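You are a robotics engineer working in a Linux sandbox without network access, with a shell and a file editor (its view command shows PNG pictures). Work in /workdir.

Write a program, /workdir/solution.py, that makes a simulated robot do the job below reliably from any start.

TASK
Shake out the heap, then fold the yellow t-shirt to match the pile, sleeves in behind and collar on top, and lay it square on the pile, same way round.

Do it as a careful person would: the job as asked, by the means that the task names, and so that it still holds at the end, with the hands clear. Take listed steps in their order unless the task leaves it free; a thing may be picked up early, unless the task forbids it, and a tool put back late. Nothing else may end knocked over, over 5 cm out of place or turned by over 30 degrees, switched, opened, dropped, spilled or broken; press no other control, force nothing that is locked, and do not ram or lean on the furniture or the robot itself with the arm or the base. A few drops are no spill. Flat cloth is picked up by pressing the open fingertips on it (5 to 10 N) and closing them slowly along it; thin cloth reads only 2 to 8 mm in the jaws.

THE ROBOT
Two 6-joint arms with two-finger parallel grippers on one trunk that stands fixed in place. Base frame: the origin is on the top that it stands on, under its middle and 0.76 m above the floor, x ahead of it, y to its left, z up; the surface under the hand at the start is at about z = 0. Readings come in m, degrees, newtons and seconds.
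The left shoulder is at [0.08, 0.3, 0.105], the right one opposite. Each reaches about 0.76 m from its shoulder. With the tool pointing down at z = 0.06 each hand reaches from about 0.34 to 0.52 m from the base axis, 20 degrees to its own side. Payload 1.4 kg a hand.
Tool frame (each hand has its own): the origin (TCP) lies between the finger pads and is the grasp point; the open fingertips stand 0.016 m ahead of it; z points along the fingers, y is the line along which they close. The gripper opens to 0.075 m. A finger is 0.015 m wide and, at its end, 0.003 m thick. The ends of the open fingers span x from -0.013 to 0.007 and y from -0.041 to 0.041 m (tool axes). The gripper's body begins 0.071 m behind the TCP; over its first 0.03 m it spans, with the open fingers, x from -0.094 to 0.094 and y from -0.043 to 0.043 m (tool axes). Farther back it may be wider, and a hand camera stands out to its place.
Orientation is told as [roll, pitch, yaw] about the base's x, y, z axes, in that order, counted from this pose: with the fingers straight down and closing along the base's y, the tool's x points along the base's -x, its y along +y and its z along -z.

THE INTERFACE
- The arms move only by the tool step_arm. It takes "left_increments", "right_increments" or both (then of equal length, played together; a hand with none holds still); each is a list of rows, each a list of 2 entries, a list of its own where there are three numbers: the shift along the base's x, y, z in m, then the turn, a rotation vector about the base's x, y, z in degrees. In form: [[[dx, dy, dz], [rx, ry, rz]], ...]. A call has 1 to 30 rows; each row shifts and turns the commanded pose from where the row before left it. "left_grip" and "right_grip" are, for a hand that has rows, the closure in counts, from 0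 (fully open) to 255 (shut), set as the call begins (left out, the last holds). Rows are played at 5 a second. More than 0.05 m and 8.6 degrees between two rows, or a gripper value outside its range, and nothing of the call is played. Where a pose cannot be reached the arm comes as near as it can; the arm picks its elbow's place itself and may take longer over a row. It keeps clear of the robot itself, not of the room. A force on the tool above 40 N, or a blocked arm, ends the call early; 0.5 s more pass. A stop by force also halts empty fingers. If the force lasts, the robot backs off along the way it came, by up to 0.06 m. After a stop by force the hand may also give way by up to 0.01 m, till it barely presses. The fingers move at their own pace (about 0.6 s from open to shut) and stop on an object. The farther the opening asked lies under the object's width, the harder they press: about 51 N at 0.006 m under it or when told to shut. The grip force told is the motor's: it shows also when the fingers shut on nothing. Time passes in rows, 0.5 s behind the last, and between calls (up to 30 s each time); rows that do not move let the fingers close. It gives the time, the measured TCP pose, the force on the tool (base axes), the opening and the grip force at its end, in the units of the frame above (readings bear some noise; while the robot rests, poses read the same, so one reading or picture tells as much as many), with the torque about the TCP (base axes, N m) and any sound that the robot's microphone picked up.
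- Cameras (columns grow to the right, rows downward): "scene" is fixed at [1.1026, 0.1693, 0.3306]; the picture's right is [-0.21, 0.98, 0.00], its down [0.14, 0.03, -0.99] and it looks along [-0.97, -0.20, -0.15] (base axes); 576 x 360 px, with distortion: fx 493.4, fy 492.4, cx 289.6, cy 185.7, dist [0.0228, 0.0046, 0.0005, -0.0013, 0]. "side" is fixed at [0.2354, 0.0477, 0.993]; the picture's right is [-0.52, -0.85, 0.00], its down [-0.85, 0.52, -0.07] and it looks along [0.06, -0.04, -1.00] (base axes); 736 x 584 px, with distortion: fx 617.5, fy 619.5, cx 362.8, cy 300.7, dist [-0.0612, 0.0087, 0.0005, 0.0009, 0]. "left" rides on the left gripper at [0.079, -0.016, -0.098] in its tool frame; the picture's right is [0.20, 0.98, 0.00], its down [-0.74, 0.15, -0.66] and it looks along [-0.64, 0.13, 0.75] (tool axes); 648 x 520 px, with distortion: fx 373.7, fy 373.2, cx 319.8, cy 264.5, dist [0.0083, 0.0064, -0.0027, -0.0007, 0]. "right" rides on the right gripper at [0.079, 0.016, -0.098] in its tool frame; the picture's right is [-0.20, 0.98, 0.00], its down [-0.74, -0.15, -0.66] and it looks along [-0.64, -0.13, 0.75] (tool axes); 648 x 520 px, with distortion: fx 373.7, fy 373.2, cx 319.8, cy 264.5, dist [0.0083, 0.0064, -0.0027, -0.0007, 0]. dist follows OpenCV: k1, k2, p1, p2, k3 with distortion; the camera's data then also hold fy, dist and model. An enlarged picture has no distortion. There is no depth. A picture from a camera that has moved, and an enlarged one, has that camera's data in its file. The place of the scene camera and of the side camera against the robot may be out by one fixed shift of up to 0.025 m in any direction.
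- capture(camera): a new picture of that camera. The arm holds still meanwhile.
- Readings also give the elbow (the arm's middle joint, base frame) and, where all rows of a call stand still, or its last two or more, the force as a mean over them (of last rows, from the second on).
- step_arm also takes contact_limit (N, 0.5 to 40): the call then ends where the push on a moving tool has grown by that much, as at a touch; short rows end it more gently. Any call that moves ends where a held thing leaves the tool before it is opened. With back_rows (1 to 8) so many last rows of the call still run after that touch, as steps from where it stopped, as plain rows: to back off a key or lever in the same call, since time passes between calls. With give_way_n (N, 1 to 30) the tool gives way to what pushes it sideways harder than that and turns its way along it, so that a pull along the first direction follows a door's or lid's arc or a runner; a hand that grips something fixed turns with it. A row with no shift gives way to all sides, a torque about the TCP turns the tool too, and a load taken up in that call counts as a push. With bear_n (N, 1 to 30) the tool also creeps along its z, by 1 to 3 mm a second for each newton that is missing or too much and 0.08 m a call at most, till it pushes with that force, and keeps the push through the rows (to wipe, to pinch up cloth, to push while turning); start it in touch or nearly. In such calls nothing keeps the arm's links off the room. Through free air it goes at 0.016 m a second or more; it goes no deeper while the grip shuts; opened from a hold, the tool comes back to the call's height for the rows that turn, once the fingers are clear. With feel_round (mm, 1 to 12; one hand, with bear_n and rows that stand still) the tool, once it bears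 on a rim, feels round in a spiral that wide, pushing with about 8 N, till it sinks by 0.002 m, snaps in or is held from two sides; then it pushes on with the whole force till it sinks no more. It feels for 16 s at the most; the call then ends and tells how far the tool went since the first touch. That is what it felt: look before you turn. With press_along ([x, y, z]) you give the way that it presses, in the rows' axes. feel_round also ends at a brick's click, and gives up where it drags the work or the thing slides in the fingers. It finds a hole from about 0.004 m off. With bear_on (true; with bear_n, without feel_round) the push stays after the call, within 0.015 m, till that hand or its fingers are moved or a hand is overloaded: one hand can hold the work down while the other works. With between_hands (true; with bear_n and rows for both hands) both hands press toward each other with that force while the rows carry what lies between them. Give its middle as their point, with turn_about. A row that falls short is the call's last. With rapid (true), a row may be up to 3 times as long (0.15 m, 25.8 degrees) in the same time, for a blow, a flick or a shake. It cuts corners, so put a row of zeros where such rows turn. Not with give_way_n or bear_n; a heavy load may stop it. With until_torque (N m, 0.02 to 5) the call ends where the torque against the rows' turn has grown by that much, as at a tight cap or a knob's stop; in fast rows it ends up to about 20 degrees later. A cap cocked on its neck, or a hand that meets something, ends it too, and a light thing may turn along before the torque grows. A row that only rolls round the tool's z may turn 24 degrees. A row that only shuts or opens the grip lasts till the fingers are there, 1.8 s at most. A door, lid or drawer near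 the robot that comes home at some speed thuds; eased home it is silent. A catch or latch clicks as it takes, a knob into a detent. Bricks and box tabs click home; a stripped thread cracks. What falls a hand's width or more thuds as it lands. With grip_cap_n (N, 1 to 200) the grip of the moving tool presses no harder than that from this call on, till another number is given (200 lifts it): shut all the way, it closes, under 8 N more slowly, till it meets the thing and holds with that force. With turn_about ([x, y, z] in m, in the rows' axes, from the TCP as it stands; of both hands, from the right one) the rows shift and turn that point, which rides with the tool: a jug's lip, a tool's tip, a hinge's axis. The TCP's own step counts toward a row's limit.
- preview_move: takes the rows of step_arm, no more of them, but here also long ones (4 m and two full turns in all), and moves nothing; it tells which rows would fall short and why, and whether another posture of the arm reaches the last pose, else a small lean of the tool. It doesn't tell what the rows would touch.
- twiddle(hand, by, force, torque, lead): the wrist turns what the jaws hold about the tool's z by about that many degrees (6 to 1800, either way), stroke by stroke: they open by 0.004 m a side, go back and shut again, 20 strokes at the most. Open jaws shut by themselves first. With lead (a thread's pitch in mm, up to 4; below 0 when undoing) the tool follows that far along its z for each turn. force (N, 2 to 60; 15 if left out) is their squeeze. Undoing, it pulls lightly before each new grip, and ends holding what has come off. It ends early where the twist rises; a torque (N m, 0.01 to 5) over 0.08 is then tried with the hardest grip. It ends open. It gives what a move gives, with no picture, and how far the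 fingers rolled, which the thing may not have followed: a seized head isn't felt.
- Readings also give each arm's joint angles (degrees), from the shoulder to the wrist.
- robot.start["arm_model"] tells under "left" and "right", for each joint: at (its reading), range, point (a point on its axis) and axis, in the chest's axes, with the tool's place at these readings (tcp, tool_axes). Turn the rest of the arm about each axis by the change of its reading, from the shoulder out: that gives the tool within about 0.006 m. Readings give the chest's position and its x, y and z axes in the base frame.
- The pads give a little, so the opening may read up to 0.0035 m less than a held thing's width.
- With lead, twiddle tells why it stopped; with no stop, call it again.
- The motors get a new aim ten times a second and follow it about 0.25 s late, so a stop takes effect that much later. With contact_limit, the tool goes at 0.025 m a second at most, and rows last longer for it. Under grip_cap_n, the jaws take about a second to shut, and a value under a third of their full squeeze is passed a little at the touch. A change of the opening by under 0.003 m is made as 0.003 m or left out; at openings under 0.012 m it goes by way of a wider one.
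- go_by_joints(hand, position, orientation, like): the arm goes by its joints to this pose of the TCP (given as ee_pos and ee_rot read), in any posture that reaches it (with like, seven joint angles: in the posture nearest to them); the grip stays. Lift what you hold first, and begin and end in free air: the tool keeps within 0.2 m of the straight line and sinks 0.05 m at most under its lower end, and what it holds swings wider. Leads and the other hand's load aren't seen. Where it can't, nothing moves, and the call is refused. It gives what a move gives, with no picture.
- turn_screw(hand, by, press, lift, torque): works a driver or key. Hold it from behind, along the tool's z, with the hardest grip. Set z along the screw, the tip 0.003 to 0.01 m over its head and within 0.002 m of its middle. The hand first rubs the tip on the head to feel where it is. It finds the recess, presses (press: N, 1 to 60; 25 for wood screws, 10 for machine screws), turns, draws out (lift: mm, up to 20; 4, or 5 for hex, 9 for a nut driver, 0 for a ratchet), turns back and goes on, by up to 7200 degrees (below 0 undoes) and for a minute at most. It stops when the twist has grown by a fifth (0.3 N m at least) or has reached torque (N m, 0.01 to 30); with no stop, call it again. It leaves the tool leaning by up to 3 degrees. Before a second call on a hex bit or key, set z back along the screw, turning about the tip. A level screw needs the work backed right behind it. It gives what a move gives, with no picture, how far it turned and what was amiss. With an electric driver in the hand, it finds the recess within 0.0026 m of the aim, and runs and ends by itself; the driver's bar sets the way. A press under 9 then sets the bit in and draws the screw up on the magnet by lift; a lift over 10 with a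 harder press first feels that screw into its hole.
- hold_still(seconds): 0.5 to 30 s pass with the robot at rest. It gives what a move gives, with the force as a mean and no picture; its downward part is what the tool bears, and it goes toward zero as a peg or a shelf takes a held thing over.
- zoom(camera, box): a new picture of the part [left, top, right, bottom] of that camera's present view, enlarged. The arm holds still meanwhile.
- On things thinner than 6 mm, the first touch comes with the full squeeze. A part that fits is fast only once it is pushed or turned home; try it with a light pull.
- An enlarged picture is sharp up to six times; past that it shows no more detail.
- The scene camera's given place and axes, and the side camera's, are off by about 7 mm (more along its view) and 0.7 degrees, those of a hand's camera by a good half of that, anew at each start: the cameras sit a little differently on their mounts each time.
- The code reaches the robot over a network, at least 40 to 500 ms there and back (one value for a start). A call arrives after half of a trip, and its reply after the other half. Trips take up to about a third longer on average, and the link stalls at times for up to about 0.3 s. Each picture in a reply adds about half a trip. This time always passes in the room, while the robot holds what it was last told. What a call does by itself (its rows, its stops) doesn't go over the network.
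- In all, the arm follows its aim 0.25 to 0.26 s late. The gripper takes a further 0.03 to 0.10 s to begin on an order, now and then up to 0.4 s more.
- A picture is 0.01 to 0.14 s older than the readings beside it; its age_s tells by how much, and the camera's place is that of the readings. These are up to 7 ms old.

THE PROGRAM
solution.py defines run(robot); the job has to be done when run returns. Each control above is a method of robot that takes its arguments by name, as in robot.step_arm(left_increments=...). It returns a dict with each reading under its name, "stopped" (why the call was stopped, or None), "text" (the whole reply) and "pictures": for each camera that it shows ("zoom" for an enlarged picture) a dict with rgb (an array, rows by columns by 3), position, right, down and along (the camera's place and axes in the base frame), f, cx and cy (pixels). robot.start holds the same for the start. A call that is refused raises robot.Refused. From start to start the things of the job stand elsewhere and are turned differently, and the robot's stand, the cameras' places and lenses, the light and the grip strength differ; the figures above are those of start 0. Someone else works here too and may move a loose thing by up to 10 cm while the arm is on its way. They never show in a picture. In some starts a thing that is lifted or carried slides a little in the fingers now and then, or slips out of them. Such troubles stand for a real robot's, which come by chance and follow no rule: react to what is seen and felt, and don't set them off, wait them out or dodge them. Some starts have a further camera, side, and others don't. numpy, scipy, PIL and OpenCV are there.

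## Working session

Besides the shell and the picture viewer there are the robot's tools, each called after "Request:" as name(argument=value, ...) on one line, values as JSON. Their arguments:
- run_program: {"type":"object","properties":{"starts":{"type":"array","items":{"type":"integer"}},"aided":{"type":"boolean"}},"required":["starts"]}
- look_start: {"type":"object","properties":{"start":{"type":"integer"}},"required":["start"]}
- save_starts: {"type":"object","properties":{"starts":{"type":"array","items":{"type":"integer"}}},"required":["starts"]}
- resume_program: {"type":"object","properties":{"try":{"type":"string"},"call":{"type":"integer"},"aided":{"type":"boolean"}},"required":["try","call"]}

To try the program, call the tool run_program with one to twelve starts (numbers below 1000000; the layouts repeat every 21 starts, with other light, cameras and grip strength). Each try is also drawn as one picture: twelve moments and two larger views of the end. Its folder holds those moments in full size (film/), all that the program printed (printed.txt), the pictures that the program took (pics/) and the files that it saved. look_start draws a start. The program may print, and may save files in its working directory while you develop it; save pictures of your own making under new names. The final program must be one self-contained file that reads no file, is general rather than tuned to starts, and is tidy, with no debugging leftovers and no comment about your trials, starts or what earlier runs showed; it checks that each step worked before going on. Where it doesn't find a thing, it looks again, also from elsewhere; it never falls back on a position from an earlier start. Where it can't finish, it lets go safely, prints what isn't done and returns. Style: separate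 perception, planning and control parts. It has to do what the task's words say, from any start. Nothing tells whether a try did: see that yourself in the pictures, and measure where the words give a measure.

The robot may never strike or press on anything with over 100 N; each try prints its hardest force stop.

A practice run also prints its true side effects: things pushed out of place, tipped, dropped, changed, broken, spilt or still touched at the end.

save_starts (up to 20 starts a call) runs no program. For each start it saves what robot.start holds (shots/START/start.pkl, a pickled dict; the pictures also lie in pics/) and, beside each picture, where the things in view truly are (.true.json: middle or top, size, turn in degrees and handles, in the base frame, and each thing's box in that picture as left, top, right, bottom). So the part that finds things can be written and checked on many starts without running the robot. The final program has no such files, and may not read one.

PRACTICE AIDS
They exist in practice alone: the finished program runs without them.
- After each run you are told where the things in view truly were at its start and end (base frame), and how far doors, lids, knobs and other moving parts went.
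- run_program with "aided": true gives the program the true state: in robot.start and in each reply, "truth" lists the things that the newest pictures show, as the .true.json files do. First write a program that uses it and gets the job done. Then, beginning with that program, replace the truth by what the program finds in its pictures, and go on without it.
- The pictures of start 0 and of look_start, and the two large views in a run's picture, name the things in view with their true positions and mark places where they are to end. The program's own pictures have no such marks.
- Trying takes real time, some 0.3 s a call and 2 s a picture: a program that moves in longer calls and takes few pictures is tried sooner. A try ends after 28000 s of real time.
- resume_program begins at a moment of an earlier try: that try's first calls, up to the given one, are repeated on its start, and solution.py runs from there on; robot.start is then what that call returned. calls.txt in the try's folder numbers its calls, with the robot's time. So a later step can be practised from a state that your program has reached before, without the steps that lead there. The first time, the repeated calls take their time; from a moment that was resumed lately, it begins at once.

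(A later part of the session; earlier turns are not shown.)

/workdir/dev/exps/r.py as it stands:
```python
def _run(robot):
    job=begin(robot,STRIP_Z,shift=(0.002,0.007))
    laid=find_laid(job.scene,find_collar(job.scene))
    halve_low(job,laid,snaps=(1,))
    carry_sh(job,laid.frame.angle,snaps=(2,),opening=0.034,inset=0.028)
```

```bash
cd /workdir/dev; python3 ex.py 028 "(0.1,0.64,-0.12,0.42)" 'MOVE|none|LOOK|find_laid|find_pack|find_pile|off_sq|carry|pinch.*g0.00|Error|Not done|STOP|##'
```

```text
    LOOK 3 views 1 area 0.0676 centre [0.369, 0.005] shift [0.002, 0.007] TRUTH c [0.391, 0.003, 0.012] top 0.044 open 0.46 neck [0.576, 0.006, 0.002] own [[0.18, 0.016, 0.007], [0.164, -0.037, 0.002], [0.467, -0.015, 0.001], [0.504, -0.024, 0.019]]
    find_laid [([0.586,0.003],179.5),0.4177,[1,-1],{1: 0.0027,-1: 0.001},{1: 0.0101,-1: 0.0062},1.0]
    MOVE two {'l': [[0.36,0.06,0.0,79.16,-31.32,0.02],[0.32,0.06,0.02,75.22,-29.36,-22.6]],'r': [[0.36,-0.04,0.0,-80.33,-39.72,0.01],[0.32,-0.04,0.02,-73.71,-36.79,21.15]]}
[9] pinch   t=130.4 w=90 |l4 [0.362,0.05,0.008] [-2,34,78] F[0,1,6] g0.0036 |r4 [0.364,-0.037,0.009] [2,41,-79] F[0,-1,7] g0.0019
[10] carry   t=133.0 w=137 |l10 [0.523,0.059,0.181] [-10,40,83] F[-8,0,-5] g0.0022 |r10 [0.521,-0.045,0.182] [7,45,-85] F[-10,0,-4] g0.0019
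[13] carry   t=136.0 w=206 |l10 [0.322,0.057,0.023] [-22,30,76] F[2,0,-4] g0.0022 |r10 [0.323,-0.039,0.022] [16,34,-77] F[3,1,-1] g0.0019
    LOOK 17 views 1 area 0.0380 centre [0.427, 0.004] shift [0.002, 0.008] TRUTH c [0.417, 0.0, 0.022] top 0.058 open 0.27 neck [0.532, -0.006, 0.002] own [[0.433, 0.036, 0.006], [0.397, -0.05, 0.001], [0.448, 0.0, 0.01], [0.477, -0.03, 0.02]]
    find_pile [([0.397,0.34],-159.7),1.0,0.0014,True]
    find_package [([0.536,-0.005],176.1),0.2259,0.1907,0.0027,True]
    MOVE two {'l': [[0.48,0.07,0.0,-10.41,31.95,-0.07],[0.32,0.38,0.07,21.62,14.92,-10.23]],'r': [[0.47,-0.07,0.0,-8.78,3.26,0.12],[0.36,0.26,0.07,10.66,36.65,33.6]]}
[23] pinch   t=150.4 w=342 |l4 [0.491,0.052,0.013] [-1,-35,-10] F[-1,2,4] g0.0055 |r4 [0.466,-0.066,0.005] [1,-4,-9] F[3,0,5] g0.0043
[24] carry   t=155.0 w=425 |l20 [0.193,0.338,0.192] [-10,-29,22] F[2,1,2] g0.0037 |r20 [0.239,0.213,0.188] [22,-38,13] F[2,10,4] g0.0038
[25] carry   t=155.8 w=444 |l1 [0.203,0.333,0.208] [-12,-31,24] F[-1,0,-4] g0.0037 |r1 [0.243,0.213,0.207] [23,-39,12] F[-2,-5,-4] g0.0038
[28] carry   t=158.6 w=484 |l9 [0.317,0.376,0.079] [-10,-16,22] F[-4,-1,-2] g0.0037 |r9 [0.36,0.257,0.075] [34,-37,10] F[1,3,3] g0.0038
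    LOOK 32 views 1 area 0.0515 centre [0.279, 0.248] shift [0.001, 0.006] TRUTH c [0.277, 0.252, 0.051] top 0.095 open 0.36 neck [0.392, 0.33, 0.043] own [[0.338, 0.182, 0.004], [0.25, 0.049, 0.002], [0.282, 0.221, 0.06], [0.294, 0.315, 0.051]]
    find_package [([0.393,0.268],-161.8),0.2471,0.3295,0.0162,True]
    off_square 0.0656
```

View /workdir/dev/out/m.png

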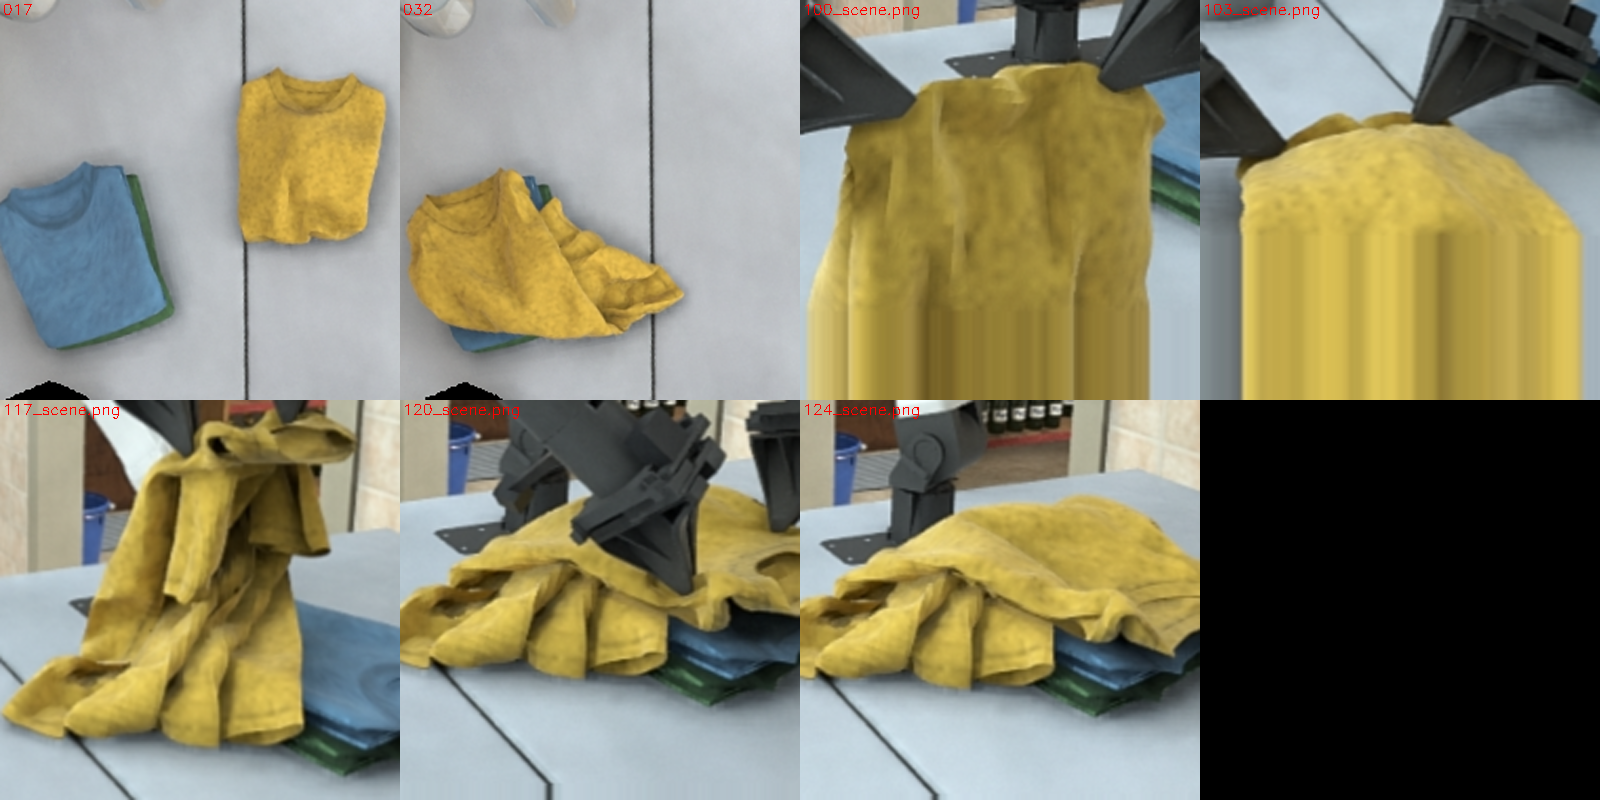

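```bash
cd /workdir/dev; wc -l src/*.py exps/e9.py exps/r.py build.py; cat src/a_geometry.py
```

```text
  219 src/a_geometry.py
  575 src/b_perception.py
  422 src/c_planning.py
  207 src/d_control.py
  170 src/e_job.py
   86 src/z_hooks.py
   44 exps/e9.py
    5 exps/r.py
   14 build.py
 1742 total
"""Shake out a heaped t-shirt, fold it like those on the pile and lay it on the pile.

The parts, in order: geometry, the arms' model, perception, planning, control and the job.
Lengths are in metres and angles in degrees, in the base frame unless told otherwise.
"""
import itertools
import math
from collections import namedtuple

import cv2
import numpy as np
from scipy import ndimage, optimize
from scipy.spatial.transform import Rotation


# ======================================================================================
# Geometry
# ======================================================================================

def vec(*values):
    return np.array(values, float)


def unit(angle):
    return vec(math.cos(math.radians(angle)), math.sin(math.radians(angle)))


def angle_of(v):
    return math.degrees(math.atan2(v[1], v[0]))


def wrap(angle):
    return (angle + 180.0) % 360.0 - 180.0


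def at(xy, z):
    return vec(xy[0], xy[1], z)


def norm(v):
    return np.linalg.norm(v, axis=-1)


def about(axis, angle):
    """Rotation matrices about x, y or z (0, 1, 2), one for each angle."""
    a = np.radians(np.asarray(angle, float))
    i, j = (axis + 1) % 3, (axis + 2) % 3
    m = np.zeros(a.shape + (3, 3))
    m[..., axis, axis] = 1
    m[..., i, i] = m[..., j, j] = np.cos(a)
    m[..., j, i] = np.sin(a)
    m[..., i, j] = -np.sin(a)
    return m


def resample(points, step):
    """Evenly spaced points along a polyline."""
    points = np.asarray(points, float)
    run_length = np.r_[0, np.cumsum(norm(np.diff(points, axis=0)))]
    s = np.linspace(0, run_length[-1], max(2, int(run_length[-1] / step) + 1))
    return np.stack([np.interp(s, run_length, c) for c in points.T], -1)


class Frame:
    """A place and a direction on the table: u runs along the direction, t to its left."""

    def __init__(self, origin, angle):
        self.origin, self.angle = np.asarray(origin, float), float(angle)
        self.axes = np.stack([unit(angle), unit(angle + 90)])

    def world(self, ut):
        return self.origin + np.asarray(ut, float) @ self.axes

    def local(self, xy):
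        return (np.asarray(xy, float) - self.origin) @ self.axes.T


# ======================================================================================
# The arms' model
# ======================================================================================

HANDS = ("left", "right")
SIDE = {"left": 1, "right": -1}
BASE = {hand: vec(0.06, 0.3 * SIDE[hand]) for hand in HANDS}
POST = vec(-0.04, 0)
DOWN = np.diag([-1.0, 1.0, -1.0])
TIP = vec(-0.003, 0, 0.016)                 # the fingertips, from the TCP (tool axes)
CAMERA, CAMERA_SLANT = vec(0.082, 0, -0.114), 40     # from the fingertips; its lean toward them
WRIST_TO_TIP = vec(0.041, 0, 0.1823)
SHOULDER, UPPER_ARM, FOREARM, WRIST_LINK, ELBOW_BEND = (0.02, 0.105), 0.264, 0.2522, 0.074, 13.75
FULL_REACH = 0.71
JOINT_LIMITS = np.array([[-140, 140], [-80, 118], [24, 170], [-88, 88], [-88, 88], [-118, 118]])
LOOK_JOINTS = {"left": vec(34, -16, 92, 82, -53, -112), "right": vec(-34, -16, 92, 82, 53, 112)}

# Balls (x, y, z, radius) that stand for the upper arm, the forearm, the wrist and the gripper.
ARM_BALLS = (
    [(-0.15, 0, 0, 0.036), (-0.1, 0, 0, 0.036), (-0.05, 0, 0, 0.036), (0, 0.038, 0, 0.038), (0, -0.038, 0, 0.038)],
    [(-0.2, 0.035, 0.04, 0.03), (-0.2, -0.035, 0.04, 0.03), (-0.155, 0, 0.04, 0.034), (-0.11, 0, 0.038, 0.036),
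     (-0.06, 0, 0.012, 0.032), (-0.005, 0.035, 0, 0.022), (-0.005, -0.035, 0, 0.022)],
    [(-0.025, 0, 0.076, 0.026), (0.015, 0, 0.09, 0.019), (0, 0, 0.035, 0.024)],
    [(-0.041, 0, -0.158, 0.025), (-0.041, 0, -0.117, 0.025), (-0.1, 0, -0.104, 0.015), (-0.01, 0.042, -0.092, 0.013),
     (-0.01, -0.042, -0.092, 0.013), (-0.045, 0.022, -0.048, 0.01), (-0.045, -0.022, -0.048, 0.01),
     (0, 0.02, -0.01, 0.012), (0, -0.02, -0.01, 0.012), (0.04, 0, -0.11, 0.012), (0.086, 0, -0.117, 0.02)])
BALL_RADII = np.array([ball[3] for part in ARM_BALLS for ball in part])

Pose = namedtuple("Pose", "tip rot")


def attitude(heading, tilt=0.0, roll=0.0):
    """The tool's axes. The fingers close across the heading; tilt leans them along it."""
    return about(2, heading) @ about(1, -np.asarray(tilt)) @ about(0, roll) @ DOWN


def bearing(hand, point):
    return angle_of(point[:2] - BASE[hand])


def joints_for(hand, tip, rot):
    """Joint angles for one pose or an array of them, and how far they are from their limits."""
    wrist = tip - rot @ WRIST_TO_TIP
    dx, dy = wrist[..., 0] - BASE[hand][0], wrist[..., 1] - BASE[hand][1]
    swing, radius = np.degrees(np.arctan2(dy, dx)), np.hypot(dx, dy)
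    local = about(2, -swing) @ rot
    yaw = np.degrees(np.arcsin(np.clip(local[..., 1, 2], -1, 1)))
    pitch = np.arctan2(-local[..., 2, 2], local[..., 0, 2])
    rest = about(2, -yaw) @ about(1, -np.degrees(pitch)) @ local
    roll = np.degrees(np.arctan2(rest[..., 2, 1], rest[..., 1, 1]))
    out = radius - WRIST_LINK * np.cos(pitch) - SHOULDER[0]
    up = wrist[..., 2] + WRIST_LINK * np.sin(pitch) - SHOULDER[1]
    cosine = (out ** 2 + up ** 2 - UPPER_ARM ** 2 - FOREARM ** 2) / (2 * UPPER_ARM * FOREARM)
    bend = np.arccos(np.clip(cosine, -1, 1))
    shoulder = np.degrees(np.arctan2(out, up)
                          - np.arctan2(FOREARM * np.sin(bend), UPPER_ARM + FOREARM * np.cos(bend)))
    elbow = np.degrees(bend) + ELBOW_BEND
    q = np.stack([swing, shoulder, elbow, np.degrees(pitch) + 90 - shoulder - elbow, yaw, roll], -1)
    margin = np.minimum(q - JOINT_LIMITS[:, 0], JOINT_LIMITS[:, 1] - q).min(-1)
    margin = np.where(cosine > 1, -15 - 50 * (cosine - 1), margin)
    return q, np.where(radius < 0.07, -99.0, margin)


def links(hand, q):
    """The places and axes of the elbow's, the forearm's and the wrist's far ends, and the tool's pose."""
    swing, shoulder, elbow, flex, yaw, roll = np.moveaxis(q, -1, 0)
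    place = at(BASE[hand], 0) + about(2, swing) @ vec(SHOULDER[0], 0, SHOULDER[1])
    frames = []
    for length, pitch in ((UPPER_ARM, shoulder - 90), (FOREARM, shoulder + elbow - ELBOW_BEND - 90),
                          (WRIST_LINK, shoulder + elbow + flex - 90)):
        axes = about(2, swing) @ about(1, pitch)
        place = place + length * axes[..., 0]
        frames.append(Pose(place, axes))
    rot = axes @ about(2, yaw) @ about(0, roll) @ about(1, 90)
    return frames + [Pose(place + rot @ WRIST_TO_TIP, rot)]


def balls(hand, tip, rot):
    """The middles of the balls that stand for an arm, in the order of BALL_RADII."""
    frames = links(hand, joints_for(hand, tip, rot)[0])[:3] + [Pose(tip, rot)]
    return np.concatenate([place[..., None, :] + np.array(part)[:, :3] @ np.swapaxes(axes, -1, -2)
                           for (place, axes), part in zip(frames, ARM_BALLS)], -2)


def clearance(left, right):
    """The gap between the two arms, from their balls."""
    gaps = norm(left[..., :, None, :] - right[..., None, :, :]) - BALL_RADII[:, None] - BALL_RADII
    return gaps.min((-1, -2))


def from_foot(hand, point):
    return np.hypot(norm(point[..., :2] - BASE[hand]), np.maximum(point[..., 2] - 0.09, 0))


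def strain(hand, tip, rot, floor=0.0):
    """Zero for a pose that is well in reach, with the gripper's body clear of the arm's own foot,
    of the post between the arms and of what lies under it; else how far the pose is from that."""
    camera = tip + rot @ CAMERA
    body = tip + rot @ vec(-0.02, 0, -0.12)
    lowest = tip[..., 2] - 0.087 * rot[..., 2, 2] - 0.094 * np.abs(rot[..., 2, 0]) - 0.043 * np.abs(rot[..., 2, 1])
    intrusion = np.maximum.reduce([0.125 - from_foot(hand, camera), 0.16 - from_foot(hand, body),
                                   0.085 - norm(camera[..., :2] - POST),
                                   0.13 - norm(body[..., :2] - POST),
                                   floor + 0.004 - lowest])
    return np.maximum(4 - joints_for(hand, tip, rot)[1], 0) + 300 * np.maximum(intrusion, 0)


def leant(hand, tip, rot):
    """The pose, with the tool leant toward or away from the arm's foot by as little as it needs."""
    if joints_for(hand, tip, rot)[1] >= 4:
        return Pose(tip, rot)
    b = bearing(hand, tip)
    leans = np.arange(-40, 141.0)
    rots = about(2, b) @ about(1, -leans) @ about(2, -b) @ rot
    return Pose(tip, rots[(np.minimum(joints_for(hand, tip, rots)[1], 4) - 0.01 * np.abs(leans)).argmax()])


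def highest(hand, place, wished):
    """The wished height, or as much of it as the arm reaches over that place."""
    out = norm(place - BASE[hand]) - SHOULDER[0]
    return min(wished, SHOULDER[1] + math.sqrt(max(FULL_REACH ** 2 - (out + 0.02) ** 2, 0.0)))


def finger_bodies(pose, opening):
    """Points whose convex hulls hold the two fingers and the front of the gripper."""
    sections = ((0.0185, (-0.013, 0.009), 0.005), (-0.05, (-0.022, 0.019), 0.021), (-0.07, (-0.025, 0.021), 0.024))
    parts = [[(x, side * (opening / 2 + y), z) for z, xs, wide in sections for x in xs for y in (-0.002, wide)]
             for side in (1, -1)]
    parts.append([(x, y, z) for x in (-0.02, 0.024) for y in (-0.047, 0.047) for z in (-0.069, -0.085)])
    return [pose.tip + (np.array(part) - TIP) @ pose.rot.T for part in parts]


def arm_bodies(hand, pose):
    """Points whose convex hulls hold an arm's links, its gripper and its camera."""
    elbow, flex, wrist, _ = (link.tip for link in links(hand, joints_for(hand, *pose)[0]))
    shoulder = at(BASE[hand], SHOULDER[1])
    palm, camera = (pose.tip + pose.rot @ p for p in (vec(0, 0, -0.1), CAMERA))
    ball = np.array([d for d in np.ndindex(3, 3, 3) if d != (1, 1, 1)]) - 1.0
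    ball /= norm(ball)[:, None]
    rods = ((shoulder, elbow, 0.06), (elbow, flex, 0.06), (flex, wrist, 0.06), (wrist, palm, 0.065),
            (palm, camera, 0.03))
    return [np.vstack([start + radius * ball, end + radius * ball]) for start, end, radius in rods]
```

```bash
cd /workdir/dev; cat src/c_planning.py
```

```text
# ======================================================================================
# Planning
# ======================================================================================
# A waypoint is (x, y, z, heading, tilt, roll) of the fingertips. A leg is one hand's waypoints from
# its grip to where it lets go; a path is a leg in small steps, with two more before it and after it.

# One pinch with one or both hands and what follows it. shake: the cloth is shaken at the paths' top;
# rides: the paths belong to the cloth, and go along if it is found a little off; z: where its edges end.
Move = namedtuple("Move", "paths opening shake rides z")

GRIP, RELEASE = 2, -3                       # where a path takes the cloth and where it lets go
HOVER, ARM_GAP, FEASIBLE = 0.05, 0.03, 9
LAY_X = 0.15
SHOULDER_RUN = 0.09
HEM_TURN, HEM_SLACK, END_TILT, HEM_OPENING, HEM_MARGIN = 80, -0.004, -15, 0.028, 0.0
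TUCK_LIFT, TUCK_ONWARD, TUCK_STRETCH, TUCK_HEM = 0.17, 0.025, 0.025, 0.028
CREASE, CREASE_FLOP, CREASE_STRETCH, HANG, LAY_LEAN = 0.224, 0.012, 0.0, 0.228, 25
CREASE_INSET, CREASE_TILT = 0.03, 30
DRAG_LIFT, DRAG_LEAN, TRAIL = 0.09, 25, 0.065


def way(xy, z, heading, tilt=0.0, roll=0.0):
    return vec(xy[0], xy[1], z, heading, tilt, roll)


def pointing(xy, z, toward, lean, heading):
    """The waypoint of a tool with this heading that is then leant toward a direction."""
    rot = about(2, toward) @ about(1, -lean) @ about(2, heading - toward)
    yaw, pitch, roll = Rotation.from_matrix(rot).as_euler("ZYX", degrees=True)
    return way(xy, z, heading + wrap(yaw - heading), -pitch, roll)


def pose_of(waypoint):
    return Pose(waypoint[:3], attitude(*waypoint[3:]))


def raised(waypoint, by):
    return waypoint + vec(0, 0, by, 0, 0, 0)


def backed(hand, waypoint, up):
    """The waypoint raised, and moved away from the arm's foot if it is close to it."""
    out = max(up - HOVER, 0) * np.clip((0.26 - norm(waypoint[:2] - BASE[hand])) / 0.1, 0, 1)
    return waypoint + way(out * unit(bearing(hand, waypoint)), up, 0)


def heading_for(hand, place, heading):
    """The same heading, counted so that the wrist reaches it without passing its stop."""
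    return bearing(hand, place) + wrap(heading - bearing(hand, place))


def level_grip(hand, place, heading, slack, z=0.0):
    """The waypoint that sets both fingertips on a place with about this heading, and its cost."""
    turn, tilt = np.meshgrid(np.arange(-slack, slack + 1, 5), np.arange(-40, 41, 2))
    heading = heading_for(hand, place, heading) + turn
    rot = attitude(heading, tilt)
    cost = (np.abs(tilt) + 1.2 * np.abs(turn) + 0.1 * np.abs(heading - bearing(hand, place))
            + 25 * sum(strain(hand, at(place, z + up), rot) for up in (0, 0.03)))
    best = np.unravel_index(cost.argmin(), cost.shape)
    return way(place, z, heading[best], tilt[best]), cost[best]


def paced(legs, step):
    """The hands' legs, filled in so that no step is longer than this or turns by much."""
    legs = np.array(list(legs.values()))
    paths = [legs[:, 0]]
    for start, end in zip(legs.swapaxes(0, 1), legs.swapaxes(0, 1)[1:]):
        count = math.ceil(max(norm((end - start)[:, :3]).max() / step, norm((end - start)[:, 3:]).max() / 8, 0.1))
        paths += list(np.linspace(start, end, count + 1)[1:])
    return np.stack(paths, 1)


def trouble(hands, paths, room):
    """For each moment of the hands' paths, how badly the arms are strained, or in each other's or the pile's way."""
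    total, arms = 0, []
    for hand, path in zip(hands, paths):
        tip, rot = path[..., :3], attitude(*np.moveaxis(path[..., 3:], -1, 0))
        arms.append(balls(hand, tip, rot))
        stretched = np.interp(tip[..., 2], (0.02, 0.08), (44, 28)) - joints_for(hand, tip, rot)[0][..., 2]
        gripper, radii = arms[-1][..., -len(ARM_BALLS[-1]):, :], BALL_RADII[-len(ARM_BALLS[-1]):]
        on_pile = np.minimum(0.015 - sample(room.pile, gripper[..., :2]), PILE_TOP - gripper[..., 2]) + radii
        total = (total + strain(hand, tip, rot) ** 2 + np.maximum(stretched / 2, 0) ** 2
                 + (np.maximum(200 * on_pile, 0) ** 2).sum(-1))
    if len(arms) == 2:
        gaps = norm(arms[0][..., None, :] - arms[1][..., None, :, :]) - BALL_RADII[:, None] - BALL_RADII
        total = total + (np.maximum(300 * (ARM_GAP - gaps), 0) ** 2
                         + np.maximum(60 * (2 * ARM_GAP - gaps), 0) ** 2).sum((-1, -2))
    return total


def suited(legs, step, room, slack=8):
    """Paths along the legs, with the tools turned and leant as little as keeps them out of trouble, and
    what that costs. The fingertips stay level at the grip, and turn there by about the slack at most."""
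    wished = np.array([[backed(hand, path[0], 0.13), backed(hand, path[0], HOVER), *path,
                        backed(hand, path[-1], 0.04), backed(hand, path[-1], 0.11)]
                       for hand, path in zip(legs, paced(legs, step))])
    hands, count = wished.shape[:2]
    weights = np.tile((0.03, 0.02, 0.02), (count, 1))
    weights[GRIP] = 1.5 / slack, 0.03, 2
    probes = np.vstack([np.zeros(3 * hands), 0.05 * np.eye(3 * hands)]).reshape(-1, hands, 1, 3).swapaxes(0, 1)

    def changed(turns):
        return np.concatenate([np.zeros_like(turns), turns], -1)

    def cost(x):
        turns = x.reshape(hands, count, 3)
        troubles = trouble(legs, wished[:, None] + changed(turns[:, None] + probes), room)
        slope = (troubles[1:] - troubles[0]).reshape(hands, 3, count).swapaxes(1, 2) / 0.05
        bend = np.diff(turns, axis=1)
        return (troubles[0].sum() + ((weights * turns) ** 2).sum() + 0.02 * (bend ** 2).sum(),
                (slope + 2 * weights ** 2 * turns - 0.04 * np.diff(bend, axis=1, prepend=0, append=0)).ravel())

    size = hands * count * 3
    best = optimize.minimize(cost, np.zeros(size), jac=True, method="L-BFGS-B", bounds=[(-80, 80)] * size,
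                             options={"maxiter": 80, "ftol": 1e-4})
    paths = wished + changed(best.x.reshape(hands, count, 3))
    return dict(zip(legs, paths)), best.fun / count + math.sqrt(trouble(legs, paths, room).max())


def best_paths(options, step, room, slack=8):
    """The paths for the best of some (cost, legs), or None if the arms can follow none of them."""
    best = (math.inf, None)
    for cost, legs in sorted(options, key=lambda option: option[0]):
        if cost + 1 < best[0]:
            paths, effort = suited(legs, step, room, slack)
            if effort < FEASIBLE and cost + effort < best[0]:
                best = (cost + effort, paths)
    return best[1]


def viewpoint(hand, target):
    """A pose from which the hand's camera looks as steeply as it can at a point, between the fingers."""
    heading, spin, slant = (g.ravel() for g in np.meshgrid(np.arange(0, 360, 10), np.arange(-180, 180, 15),
                                                           np.arange(0, 51, 5)))
    rots = about(2, heading) @ about(1, -slant) @ about(2, spin) @ attitude(0, -CAMERA_SLANT)
    sight = rots @ about(1, -CAMERA_SLANT) @ vec(0, 0, 1)
    tips = target - 0.43 * sight - rots @ CAMERA
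    q = joints_for(hand, tips, rots)[0]
    cost = (slant + 25 * strain(hand, tips, rots, 0.2) + 0.05 * np.abs(q - LOOK_JOINTS[hand]).sum(1)
            + 1000 * np.maximum(0.22 - tips[:, 2], 0))
    return Pose(tips[cost.argmin()], rots[cost.argmin()]), cost.min()


def awkward(hand, places, farthest=0.56):
    """How badly a hand gets at places on the table: too near its foot or the post, or too far."""
    reach = norm(places - BASE[hand])
    return ((np.maximum(0.2 - reach, 0) / 0.02) ** 2 + (np.maximum(reach - farthest, 0) / 0.06) ** 2
            + (np.maximum(0.18 - norm(places - POST), 0) / 0.02) ** 2)


def roomiest(room, footprint, wished, handled):
    """The frame near the wished one in which a footprint lies best on the free table, with the
    places that the hands must get at (hand, u, t) clear of the pile and well in reach."""
    best = (math.inf, wished)
    shifts = np.stack(np.meshgrid(np.arange(-0.06, 0.061, 0.01), np.arange(-0.16, 0.161, 0.01)), -1).reshape(-1, 2)
    for turn in range(-30, 31, 3):
        frame = Frame(wished.origin, wished.angle + turn)
        cost = 10 * room.hazard(frame.world(footprint) + shifts[:, None]).mean(1)
        cost += (turn / 45) ** 2 + ((shifts / (0.08, 0.2)) ** 2).sum(1)
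        for hand, *place in handled:
            places = frame.world(place) + shifts
            cost += awkward(hand, places) + room.cramped(places)
        if cost.min() < best[0]:
            best = (cost.min(), Frame(frame.origin + shifts[cost.argmin()], frame.angle))
    return best[1]


def bite(scene, place, heading, opening, room=None, margin=0.01):
    """The place nearest to this one where both open fingertips stand on the cloth by the margin, and
    on the room's free table if that is given."""
    places = place + (np.moveaxis(np.indices((61, 61)), 0, -1).reshape(-1, 2) - 30) * CELL
    depth = np.minimum(*(sample(scene.depth, places + side * opening / 2 * unit(heading + 90)) for side in (1, -1)))
    cost = norm(places - place) + 5 * np.maximum(margin - depth, 0)
    return places[(cost + (~room.free(places) if room else 0)).argmin()]


def plan_draw(scene, room, favoured):
    """Lifts the shirt by a corner and draws it out across the table, which bares its shoulders."""
    strip = filling([(0, -0.06), (0.1, -0.08), (0.47, -0.08), (0.47, 0.09), (0.1, 0.09), (0, 0.03)], 0.02)
    lay = roomiest(room, strip, Frame((0.32, -0.235), 90), [("right", 0, 0), ("right", 0.1, 0.06), ("left", 0.37, 0.06)])
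    middle, top, near, end = lay.world([(0.3, 0), (0.46, 0), (0.05, 0), (0, 0)])
    options = []
    for corner in corners_of(scene):
        along, across = sorted(corner.edges, key=lambda e: abs(wrap(e - angle_of(scene.centre - corner.place))))
        place = corner.place + 0.015 * unit(along) + 0.022 * unit(across)
        if not room.free(place[None])[0]:
            continue
        for hand, turn in (("right", 0), ("left", 180)):
            grip, cost = level_grip(hand, place, along + turn, 40)
            heading = heading_for(hand, end, lay.angle + turn)
            leg = [grip, raised(grip, 0.025), way((place + middle) / 2, 0.3, (grip[3] + heading) / 2)]
            leg += [pointing(xy, highest(hand, xy, z), bearing(hand, xy), 84, heading) for xy, z in ((middle, 0.55), (top, 0.5))]
            leg += [way(near, 0.07, heading), way(end, 0.015, heading)]
            merit = corner.merit + (place - scene.centre) @ favoured - cost / 150 - 0.2 * (hand == "left")
            options.append((-10 * merit, {hand: leg}))
    paths = best_paths(options, 0.049, room, 20)
    return paths and Move(paths, 0.04, False, False, CLOTH_Z)


def shoulder_edges(scene, collar):
    """A place on each shoulder's edge: left and right, looking into the cloth."""
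    return np.array([border_place(scene, collar.frame.world((0, side * 0.05)), side * collar.frame.axes[1], SHOULDER_RUN)
                     for side in (1, -1)])


def flank_edges(scene, collar):
    """For each side of a shirt that lies at full length, its shoulder's end and its hem's corner."""
    border = collar.frame.local(scene.border)
    return [scene.border[[norm(border - (0.05, side * 0.16)).argmin(), (border @ (1, side)).argmax()]] for side in (1, -1)]


def end_edges(scene, room):
    """Places near the two ends of the shirt's near edge, where its sleeves lie once it is drawn out."""
    border = scene.border[room.free(scene.border)]
    return [border_place(scene, border[(border @ (-0.7, side)).argmax()], vec(-0.5, -side), 0.035) for side in (1, -1)]


def plan_shake(scene, room, edges, by_hem=False):
    """Lifts the shirt by two places of its top edge or its hem, shakes it out and draws it onto the
    table toward the robot. The places are the left hand's and the right one's; None if they cannot
    get at them."""
    across = angle_of(edges[0] - edges[1]) - 90
    opening, margin, turn, slack = (HEM_OPENING, HEM_MARGIN, HEM_TURN, HEM_SLACK) if by_hem else (0.04, 0.01, 0, 0.01)
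    grips = {}
    for hand, edge in zip(HANDS, edges):
        edge = edge + by_hem * 0.018 * unit(across - SIDE[hand] * 90)
        heading = level_grip(hand, edge, across - SIDE[hand] * turn, 60)[0][3]
        grips[hand] = level_grip(hand, bite(scene, edge, heading, opening, room, margin), heading, 10)[0]
    half = (norm(grips["left"][:2] - grips["right"][:2]) - slack) / 2
    if half < 0.098 or abs(wrap(across)) > 125 or not room.free([grip[:2] for grip in grips.values()]).all():
        return None
    if by_hem:
        depth, footprint, later = 0.012, (SHIRT_LENGTH, 0) - BODY_FILLING[::3] * (1, 1.2), (0.4, 0.085)
    else:
        depth = 0.014 + np.interp(half, *np.array(TOP_EDGE + SLEEVE[1:3]).T[::-1])
        footprint, later = BODY_FILLING[::3] * (1, 1.2), (0.42, 0.13)
    handled = [(hand, u, SIDE[hand] * t) for hand in HANDS for u, t in ((depth, half), later)]
    lay = roomiest(room, footprint, Frame((LAY_X, 0), 0), handled)
    hanging = SHIRT_LENGTH - depth + 0.025

    def station(choose, radius):
        return min(np.arange(0.1, 0.65, 0.005), key=lambda u: abs(
            choose(norm(lay.world((u, SIDE[hand] * half)) - BASE[hand]) for hand in HANDS) - radius))

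    aloft = station(min, 0.37)
    far = station(max, SHOULDER[0] + math.sqrt((FULL_REACH - 0.015) ** 2 - (hanging - SHOULDER[1]) ** 2))
    stations = ((aloft - 0.03, 0.25, 35), (aloft, 0.5, 84), (far, hanging, 84), (depth + 0.13, 0.13, 6),
                (depth + 0.025, 0.065, END_TILT), (depth, 0.014, END_TILT))
    legs = {hand: [grip, raised(grip, 0.025)]
            + [pointing(lay.world((u, SIDE[hand] * half)), z, lay.angle, lean if lean > 10 or turn < 40 else 15, lay.angle - SIDE[hand] * turn)
               for u, z, lean in stations] for hand, grip in grips.items()}
    paths = best_paths([(0, legs)], 0.047, room, 20)
    return paths and Move(paths, opening, True, False, CLOTH_Z)


def plan_tuck(scene, room, laid, sides):
    """Takes the shirt on the line of one side's fold, lifts it till that side hangs, and lays it down
    again with the side behind the body. Gives the move and where the collar will be, or None."""
    frame, heading = laid.frame, wrap(2 * laid.frame.angle) / 2
    ends = vec(0.045, laid.length - TUCK_HEM)
    lines = strip_half(ends) - 0.006

    def cost(side, onward):
        later = ([(u, -side * t) for u, t in zip(ends, lines)] if len(sides) > 1 else []) + [(CREASE, 0.075), (CREASE, -0.075)]
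        now = frame.world(np.c_[ends, side * lines])
        return (3 * room.cramped(now).sum() + room.cramped(now + side * onward * frame.axes[1]).sum()
                + room.cramped(frame.world(later + vec(0, side * onward))).sum() + (onward / 0.04) ** 2)

    for side, onward in sorted(itertools.product(sides, (TUCK_ONWARD, 0.045, 0.07)), key=lambda choice: cost(*choice))[:3]:
        places = [bite(scene, frame.world((u, side * line)), heading, 0.034) for u, line in zip(ends, lines)]
        if not room.free(places).all():
            continue
        options, outward = [], side * frame.axes[1]
        for hands in (HANDS, HANDS[::-1]):
            legs = {}
            for hand, place, end in zip(hands, places, (-1, 1)):
                grip, taut = level_grip(hand, place, heading, 15)[0], place + end * TUCK_STRETCH / 2 * frame.axes[0]
                legs[hand] = [grip, raised(grip, 0.025)] + [
                    pointing(taut + t * outward, z, angle_of(-outward), lean, heading)
                    for t, z, lean in ((-0.125, TUCK_LIFT, 10), (-0.1, 0.68 * TUCK_LIFT, 20),
                                       (onward - 0.045, 0.05, 20), (onward, 0.014, 20))]
            options.append((0, legs))
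        paths = best_paths(options, 0.03, room)
        if paths:
            return Move(paths, 0.034, False, True, STRIP_Z), frame.origin + onward * outward
    return None


def reaching(hand, place, z, heading, lean):
    """The waypoint of a tool with this heading that leans as wished (a vector on the table, in
    degrees), and besides away from the arm's foot by as much as the arm needs to get there."""
    leans = lean + np.arange(0, 130, 4)[:, None] * unit(bearing(hand, place))
    toward, amount = np.degrees(np.arctan2(leans[:, 1], leans[:, 0])), np.minimum(norm(leans), 84)
    q = joints_for(hand, at(place, z), about(2, toward) @ about(1, -amount) @ attitude(heading - toward))[0]
    best = (np.minimum(q[:, 2], 42) + np.minimum(q[:, 3] + 80, 0) - 0.01 * np.arange(len(leans))).argmax()
    return pointing(place, z, toward[best], amount[best], heading)


def plan_lay(scene, room, frame, goal, floor, halving):
    """Takes the shirt at both ends of its crease, lifts it till it hangs and lays it down, collar first,
    so that its frame comes to the goal. Halving, it is still a strip, and the crease is made thereby.
    floor is the height of what it is laid on."""
    crease, short = (FOLDED_LENGTH + CREASE) / 2 if halving else FOLDED_LENGTH - 0.028, CREASE_FLOP * halving
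    source, target = Frame(frame.world((crease, 0)), frame.angle), Frame(goal.world((crease - short, 0)), goal.angle)
    ground, twist = PILE_TOP * (scene.z > PILE_TOP), wrap(goal.angle - frame.angle)
    places = {side: bite(scene, source.world((0, side * (extent(scene.points, source, side, [0])[0] - CREASE_INSET))),
                         source.angle + 90, 0.04) for side in (1, -1)}
    if abs(twist) > 115 or not (ground or room.free(list(places.values())).all()):
        return None
    hang = HANG - 0.03 * (not halving)

    def leg(hand, side, outward, run):
        """One hand's waypoints; outward: its camera is over the cloth; run: the length of the descent."""
        held = source.local(places[side]) + (0, side * CREASE_STRETCH / 2)
        heading = heading_for(hand, places[side], source.angle + side * (90 if outward else -90))
        grip = reaching(hand, places[side], ground + 0.003, heading, -CREASE_TILT * side * source.axes[1]) * (1, 1, 1, 0, 1, 0)
        grip[3] = heading
        start, end = source.world((-0.13, 0)), target.world((-hang - run, 0))
        shares = np.linspace(0, 1, 2 + int(abs(twist) / 30))
        stations = [(start + s * (end - start), s * twist, max(ground, floor) + hang - 0.03 * (s == 0), 0) for s in shares]
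        stations += [(target.world((-u, 0)), twist, floor + z, lean) for u, z, lean in (
            (hang + run - 0.07, hang - 0.04, 10), (0.02, 0.05, LAY_LEAN), (0, 0.022, LAY_LEAN))]
        waypoints = [grip, raised(grip, 0.025)]
        for middle, turn, z, lean in stations:
            now = Frame(middle, source.angle + turn)
            waypoints.append(reaching(hand, now.world(held), z, heading + turn, vec(-lean, -CREASE_TILT * side) @ now.axes))
        return np.array(waypoints)

    options = []
    for side, run in itertools.product((1, -1), (0.035, 0.01, -0.015)):
        choices = [[leg(hand, side * SIDE[hand], outward, run) for outward in (False, True)] for hand in HANDS]
        for legs in itertools.product(*choices):
            rough = np.sqrt(trouble(HANDS, np.array(legs), room)).mean()
            options.append((rough - 60 * run, -60 * run, dict(zip(HANDS, legs))))
    options = [option[1:] for option in sorted(options, key=lambda option: option[0])[:2] if option[0] < 40]
    paths = best_paths(options, 0.03, room, 8 if halving else 20)
    return paths and Move(paths, 0.04, False, True, floor + FOLDED_Z)


def halfway(room, pile):
    """A frame on the table, turned about as the pile is, in which either hand gets at either end of the crease."""
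    angle = math.copysign(90, wrap(pile.angle))
    footprint = filling([(-0.04, -0.1), (FOLDED_LENGTH, -0.1), (FOLDED_LENGTH, 0.1), (-0.04, 0.1)], 0.02)
    handled = [(hand, FOLDED_LENGTH - 0.01, side * 0.08) for hand in HANDS for side in (1, -1)]
    return roomiest(room, footprint, Frame(Frame((0.33, 0), angle).world((0.05 - FOLDED_LENGTH, 0)), angle), handled)


def trailed(arm, tracks):
    """How far a folded shirt has turned at each point of tracks along which it is pulled by a point;
    arm leads from its middle to that point. Also how far it was pushed rather than pulled."""
    steps, angle = np.diff(tracks, axis=-2), math.atan2(arm[1], arm[0])
    turns, pushed = [np.zeros(len(tracks))], 0
    for dx, dy in np.moveaxis(steps, 0, -1):
        c, s = np.cos(angle + turns[-1]), np.sin(angle + turns[-1])
        turns.append(turns[-1] + norm(arm) * (c * dy - s * dx) / (TRAIL ** 2 + norm(arm) ** 2))
        pushed = pushed + np.maximum(0.25 * np.hypot(dx, dy) - c * dx - s * dy, 0)
    return np.degrees(np.stack(turns, -1)), pushed


def best_track(room, package, goal, hand, place):
    """The curve along which a hand best pulls the folded shirt by a place toward the goal: its cost,
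    its points and the shirt's turn at each."""
    corners = np.array(list(itertools.product((-0.11, 0.11), (-0.09, 0.09))))
    arms = package.world(corners) - place
    end = goal.world(package.local(place))
    s = np.linspace(0, 1, 21)[:, None]
    blend = np.hstack([3 * s * (1 - s) ** 2, 3 * s ** 2 * (1 - s), s ** 3])

    def judged(controls):
        tracks = place + blend @ controls
        turns, pushed = trailed(place - package.origin, tracks)
        outline = tracks[:, :, None] + arms @ np.swapaxes(about(2, turns)[..., :2, :2], -1, -2)
        cost = (norm(outline[:, -1] - goal.world(corners)).mean(1) / 0.004 + pushed / 0.004
                + 6 * norm(np.diff(tracks, axis=1)).sum(1) + 3 * awkward(hand, tracks).max(1)
                + np.maximum(-sample(room.edge, outline) / 0.02, 0).max((1, 2)) ** 2
                + sum(np.maximum(0.1 - norm(outline - foot), 0).max((1, 2)) / 0.01 for foot in (*BASE.values(), POST)))
        return cost, tracks, turns

    chance = np.random.default_rng(0)
    mean = np.outer((1 / 3, 2 / 3, 1), end - place).ravel()
    cover = np.diag(np.repeat((0.5, 0.5, 0.1), 2) ** 2) * (0.05 + norm(end - place)) ** 2
    for _ in range(14):
        controls = chance.multivariate_normal(mean, cover, 400)
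        cost, tracks, turns = judged(controls.reshape(-1, 3, 2))
        elite = controls[cost.argsort()[:30]]
        mean, cover = elite.mean(0), 0.8 * np.cov(elite.T) + 0.3 * cover
    return cost.min(), tracks[cost.argmin()], turns[cost.argmin()]


def plan_drag(scene, room, package, pile):
    """Pulls the folded shirt by a corner onto the pile, or further into place on it."""
    on_pile = scene.z > PILE_TOP
    frame, goal = (Frame(f.world(FOLDED_MIDDLE), f.angle) for f in (package.frame, pile))
    floor, options = PILE_TOP * on_pile, []
    for end, side in itertools.product((1, -1), repeat=2):
        corner = vec(end * (package.length / 2 - (0.02 if end > 0 else 0.05)), side * (package.width / 2 - 0.02))
        inward = angle_of(frame.origin - frame.world(corner))
        places = bite(scene, frame.world(corner), inward + 90, 0.04) + np.arange(0, 0.04, 0.005)[:, None] * unit(inward)
        if on_pile:
            borne = (np.abs(goal.local(places - 0.02 * unit(inward))) < (0.1, 0.078)).all(1)
        else:
            borne = room.free(places)
        if not borne.any():
            continue
        place = places[borne.argmax()]
        for hand in HANDS:
            if awkward(hand, np.array([place, goal.world(frame.local(place))])).max() > 4:
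                continue
            cost, track, turns = best_track(room, frame, goal, hand, place)
            gone = np.r_[0, np.cumsum(norm(np.diff(track, axis=0)))]
            lift = PILE_TOP + 0.035 if on_pile else DRAG_LIFT
            heights = np.minimum.reduce([floor + 0.03 + 1.5 * gone, PILE_TOP + 0.02 + 0.7 * (gone[-1] - gone), gone * 0 + lift])
            keep = np.unique(np.searchsorted(gone, np.linspace(0, gone[-1], math.ceil(gone[-1] / 0.027) + 1)[1:] - 1e-9))
            for turn in (90, -90):
                grip, strained = level_grip(hand, place, inward + turn, 30, floor + 0.006)
                leg = [grip, raised(grip, 0.02)] + [
                    pointing(track[k], heights[k], inward + turns[k], DRAG_LEAN * min(gone[k] / 0.08, 1), grip[3] + turns[k]) for k in keep]
                options.append((cost + (end < 0) + borne.argmax() / 2 + strained / 50, {hand: leg}))
    paths = best_paths(options, 0.04, room, 20)
    return paths and Move(paths, 0.04, False, False, PILE_TOP + FOLDED_Z)
```

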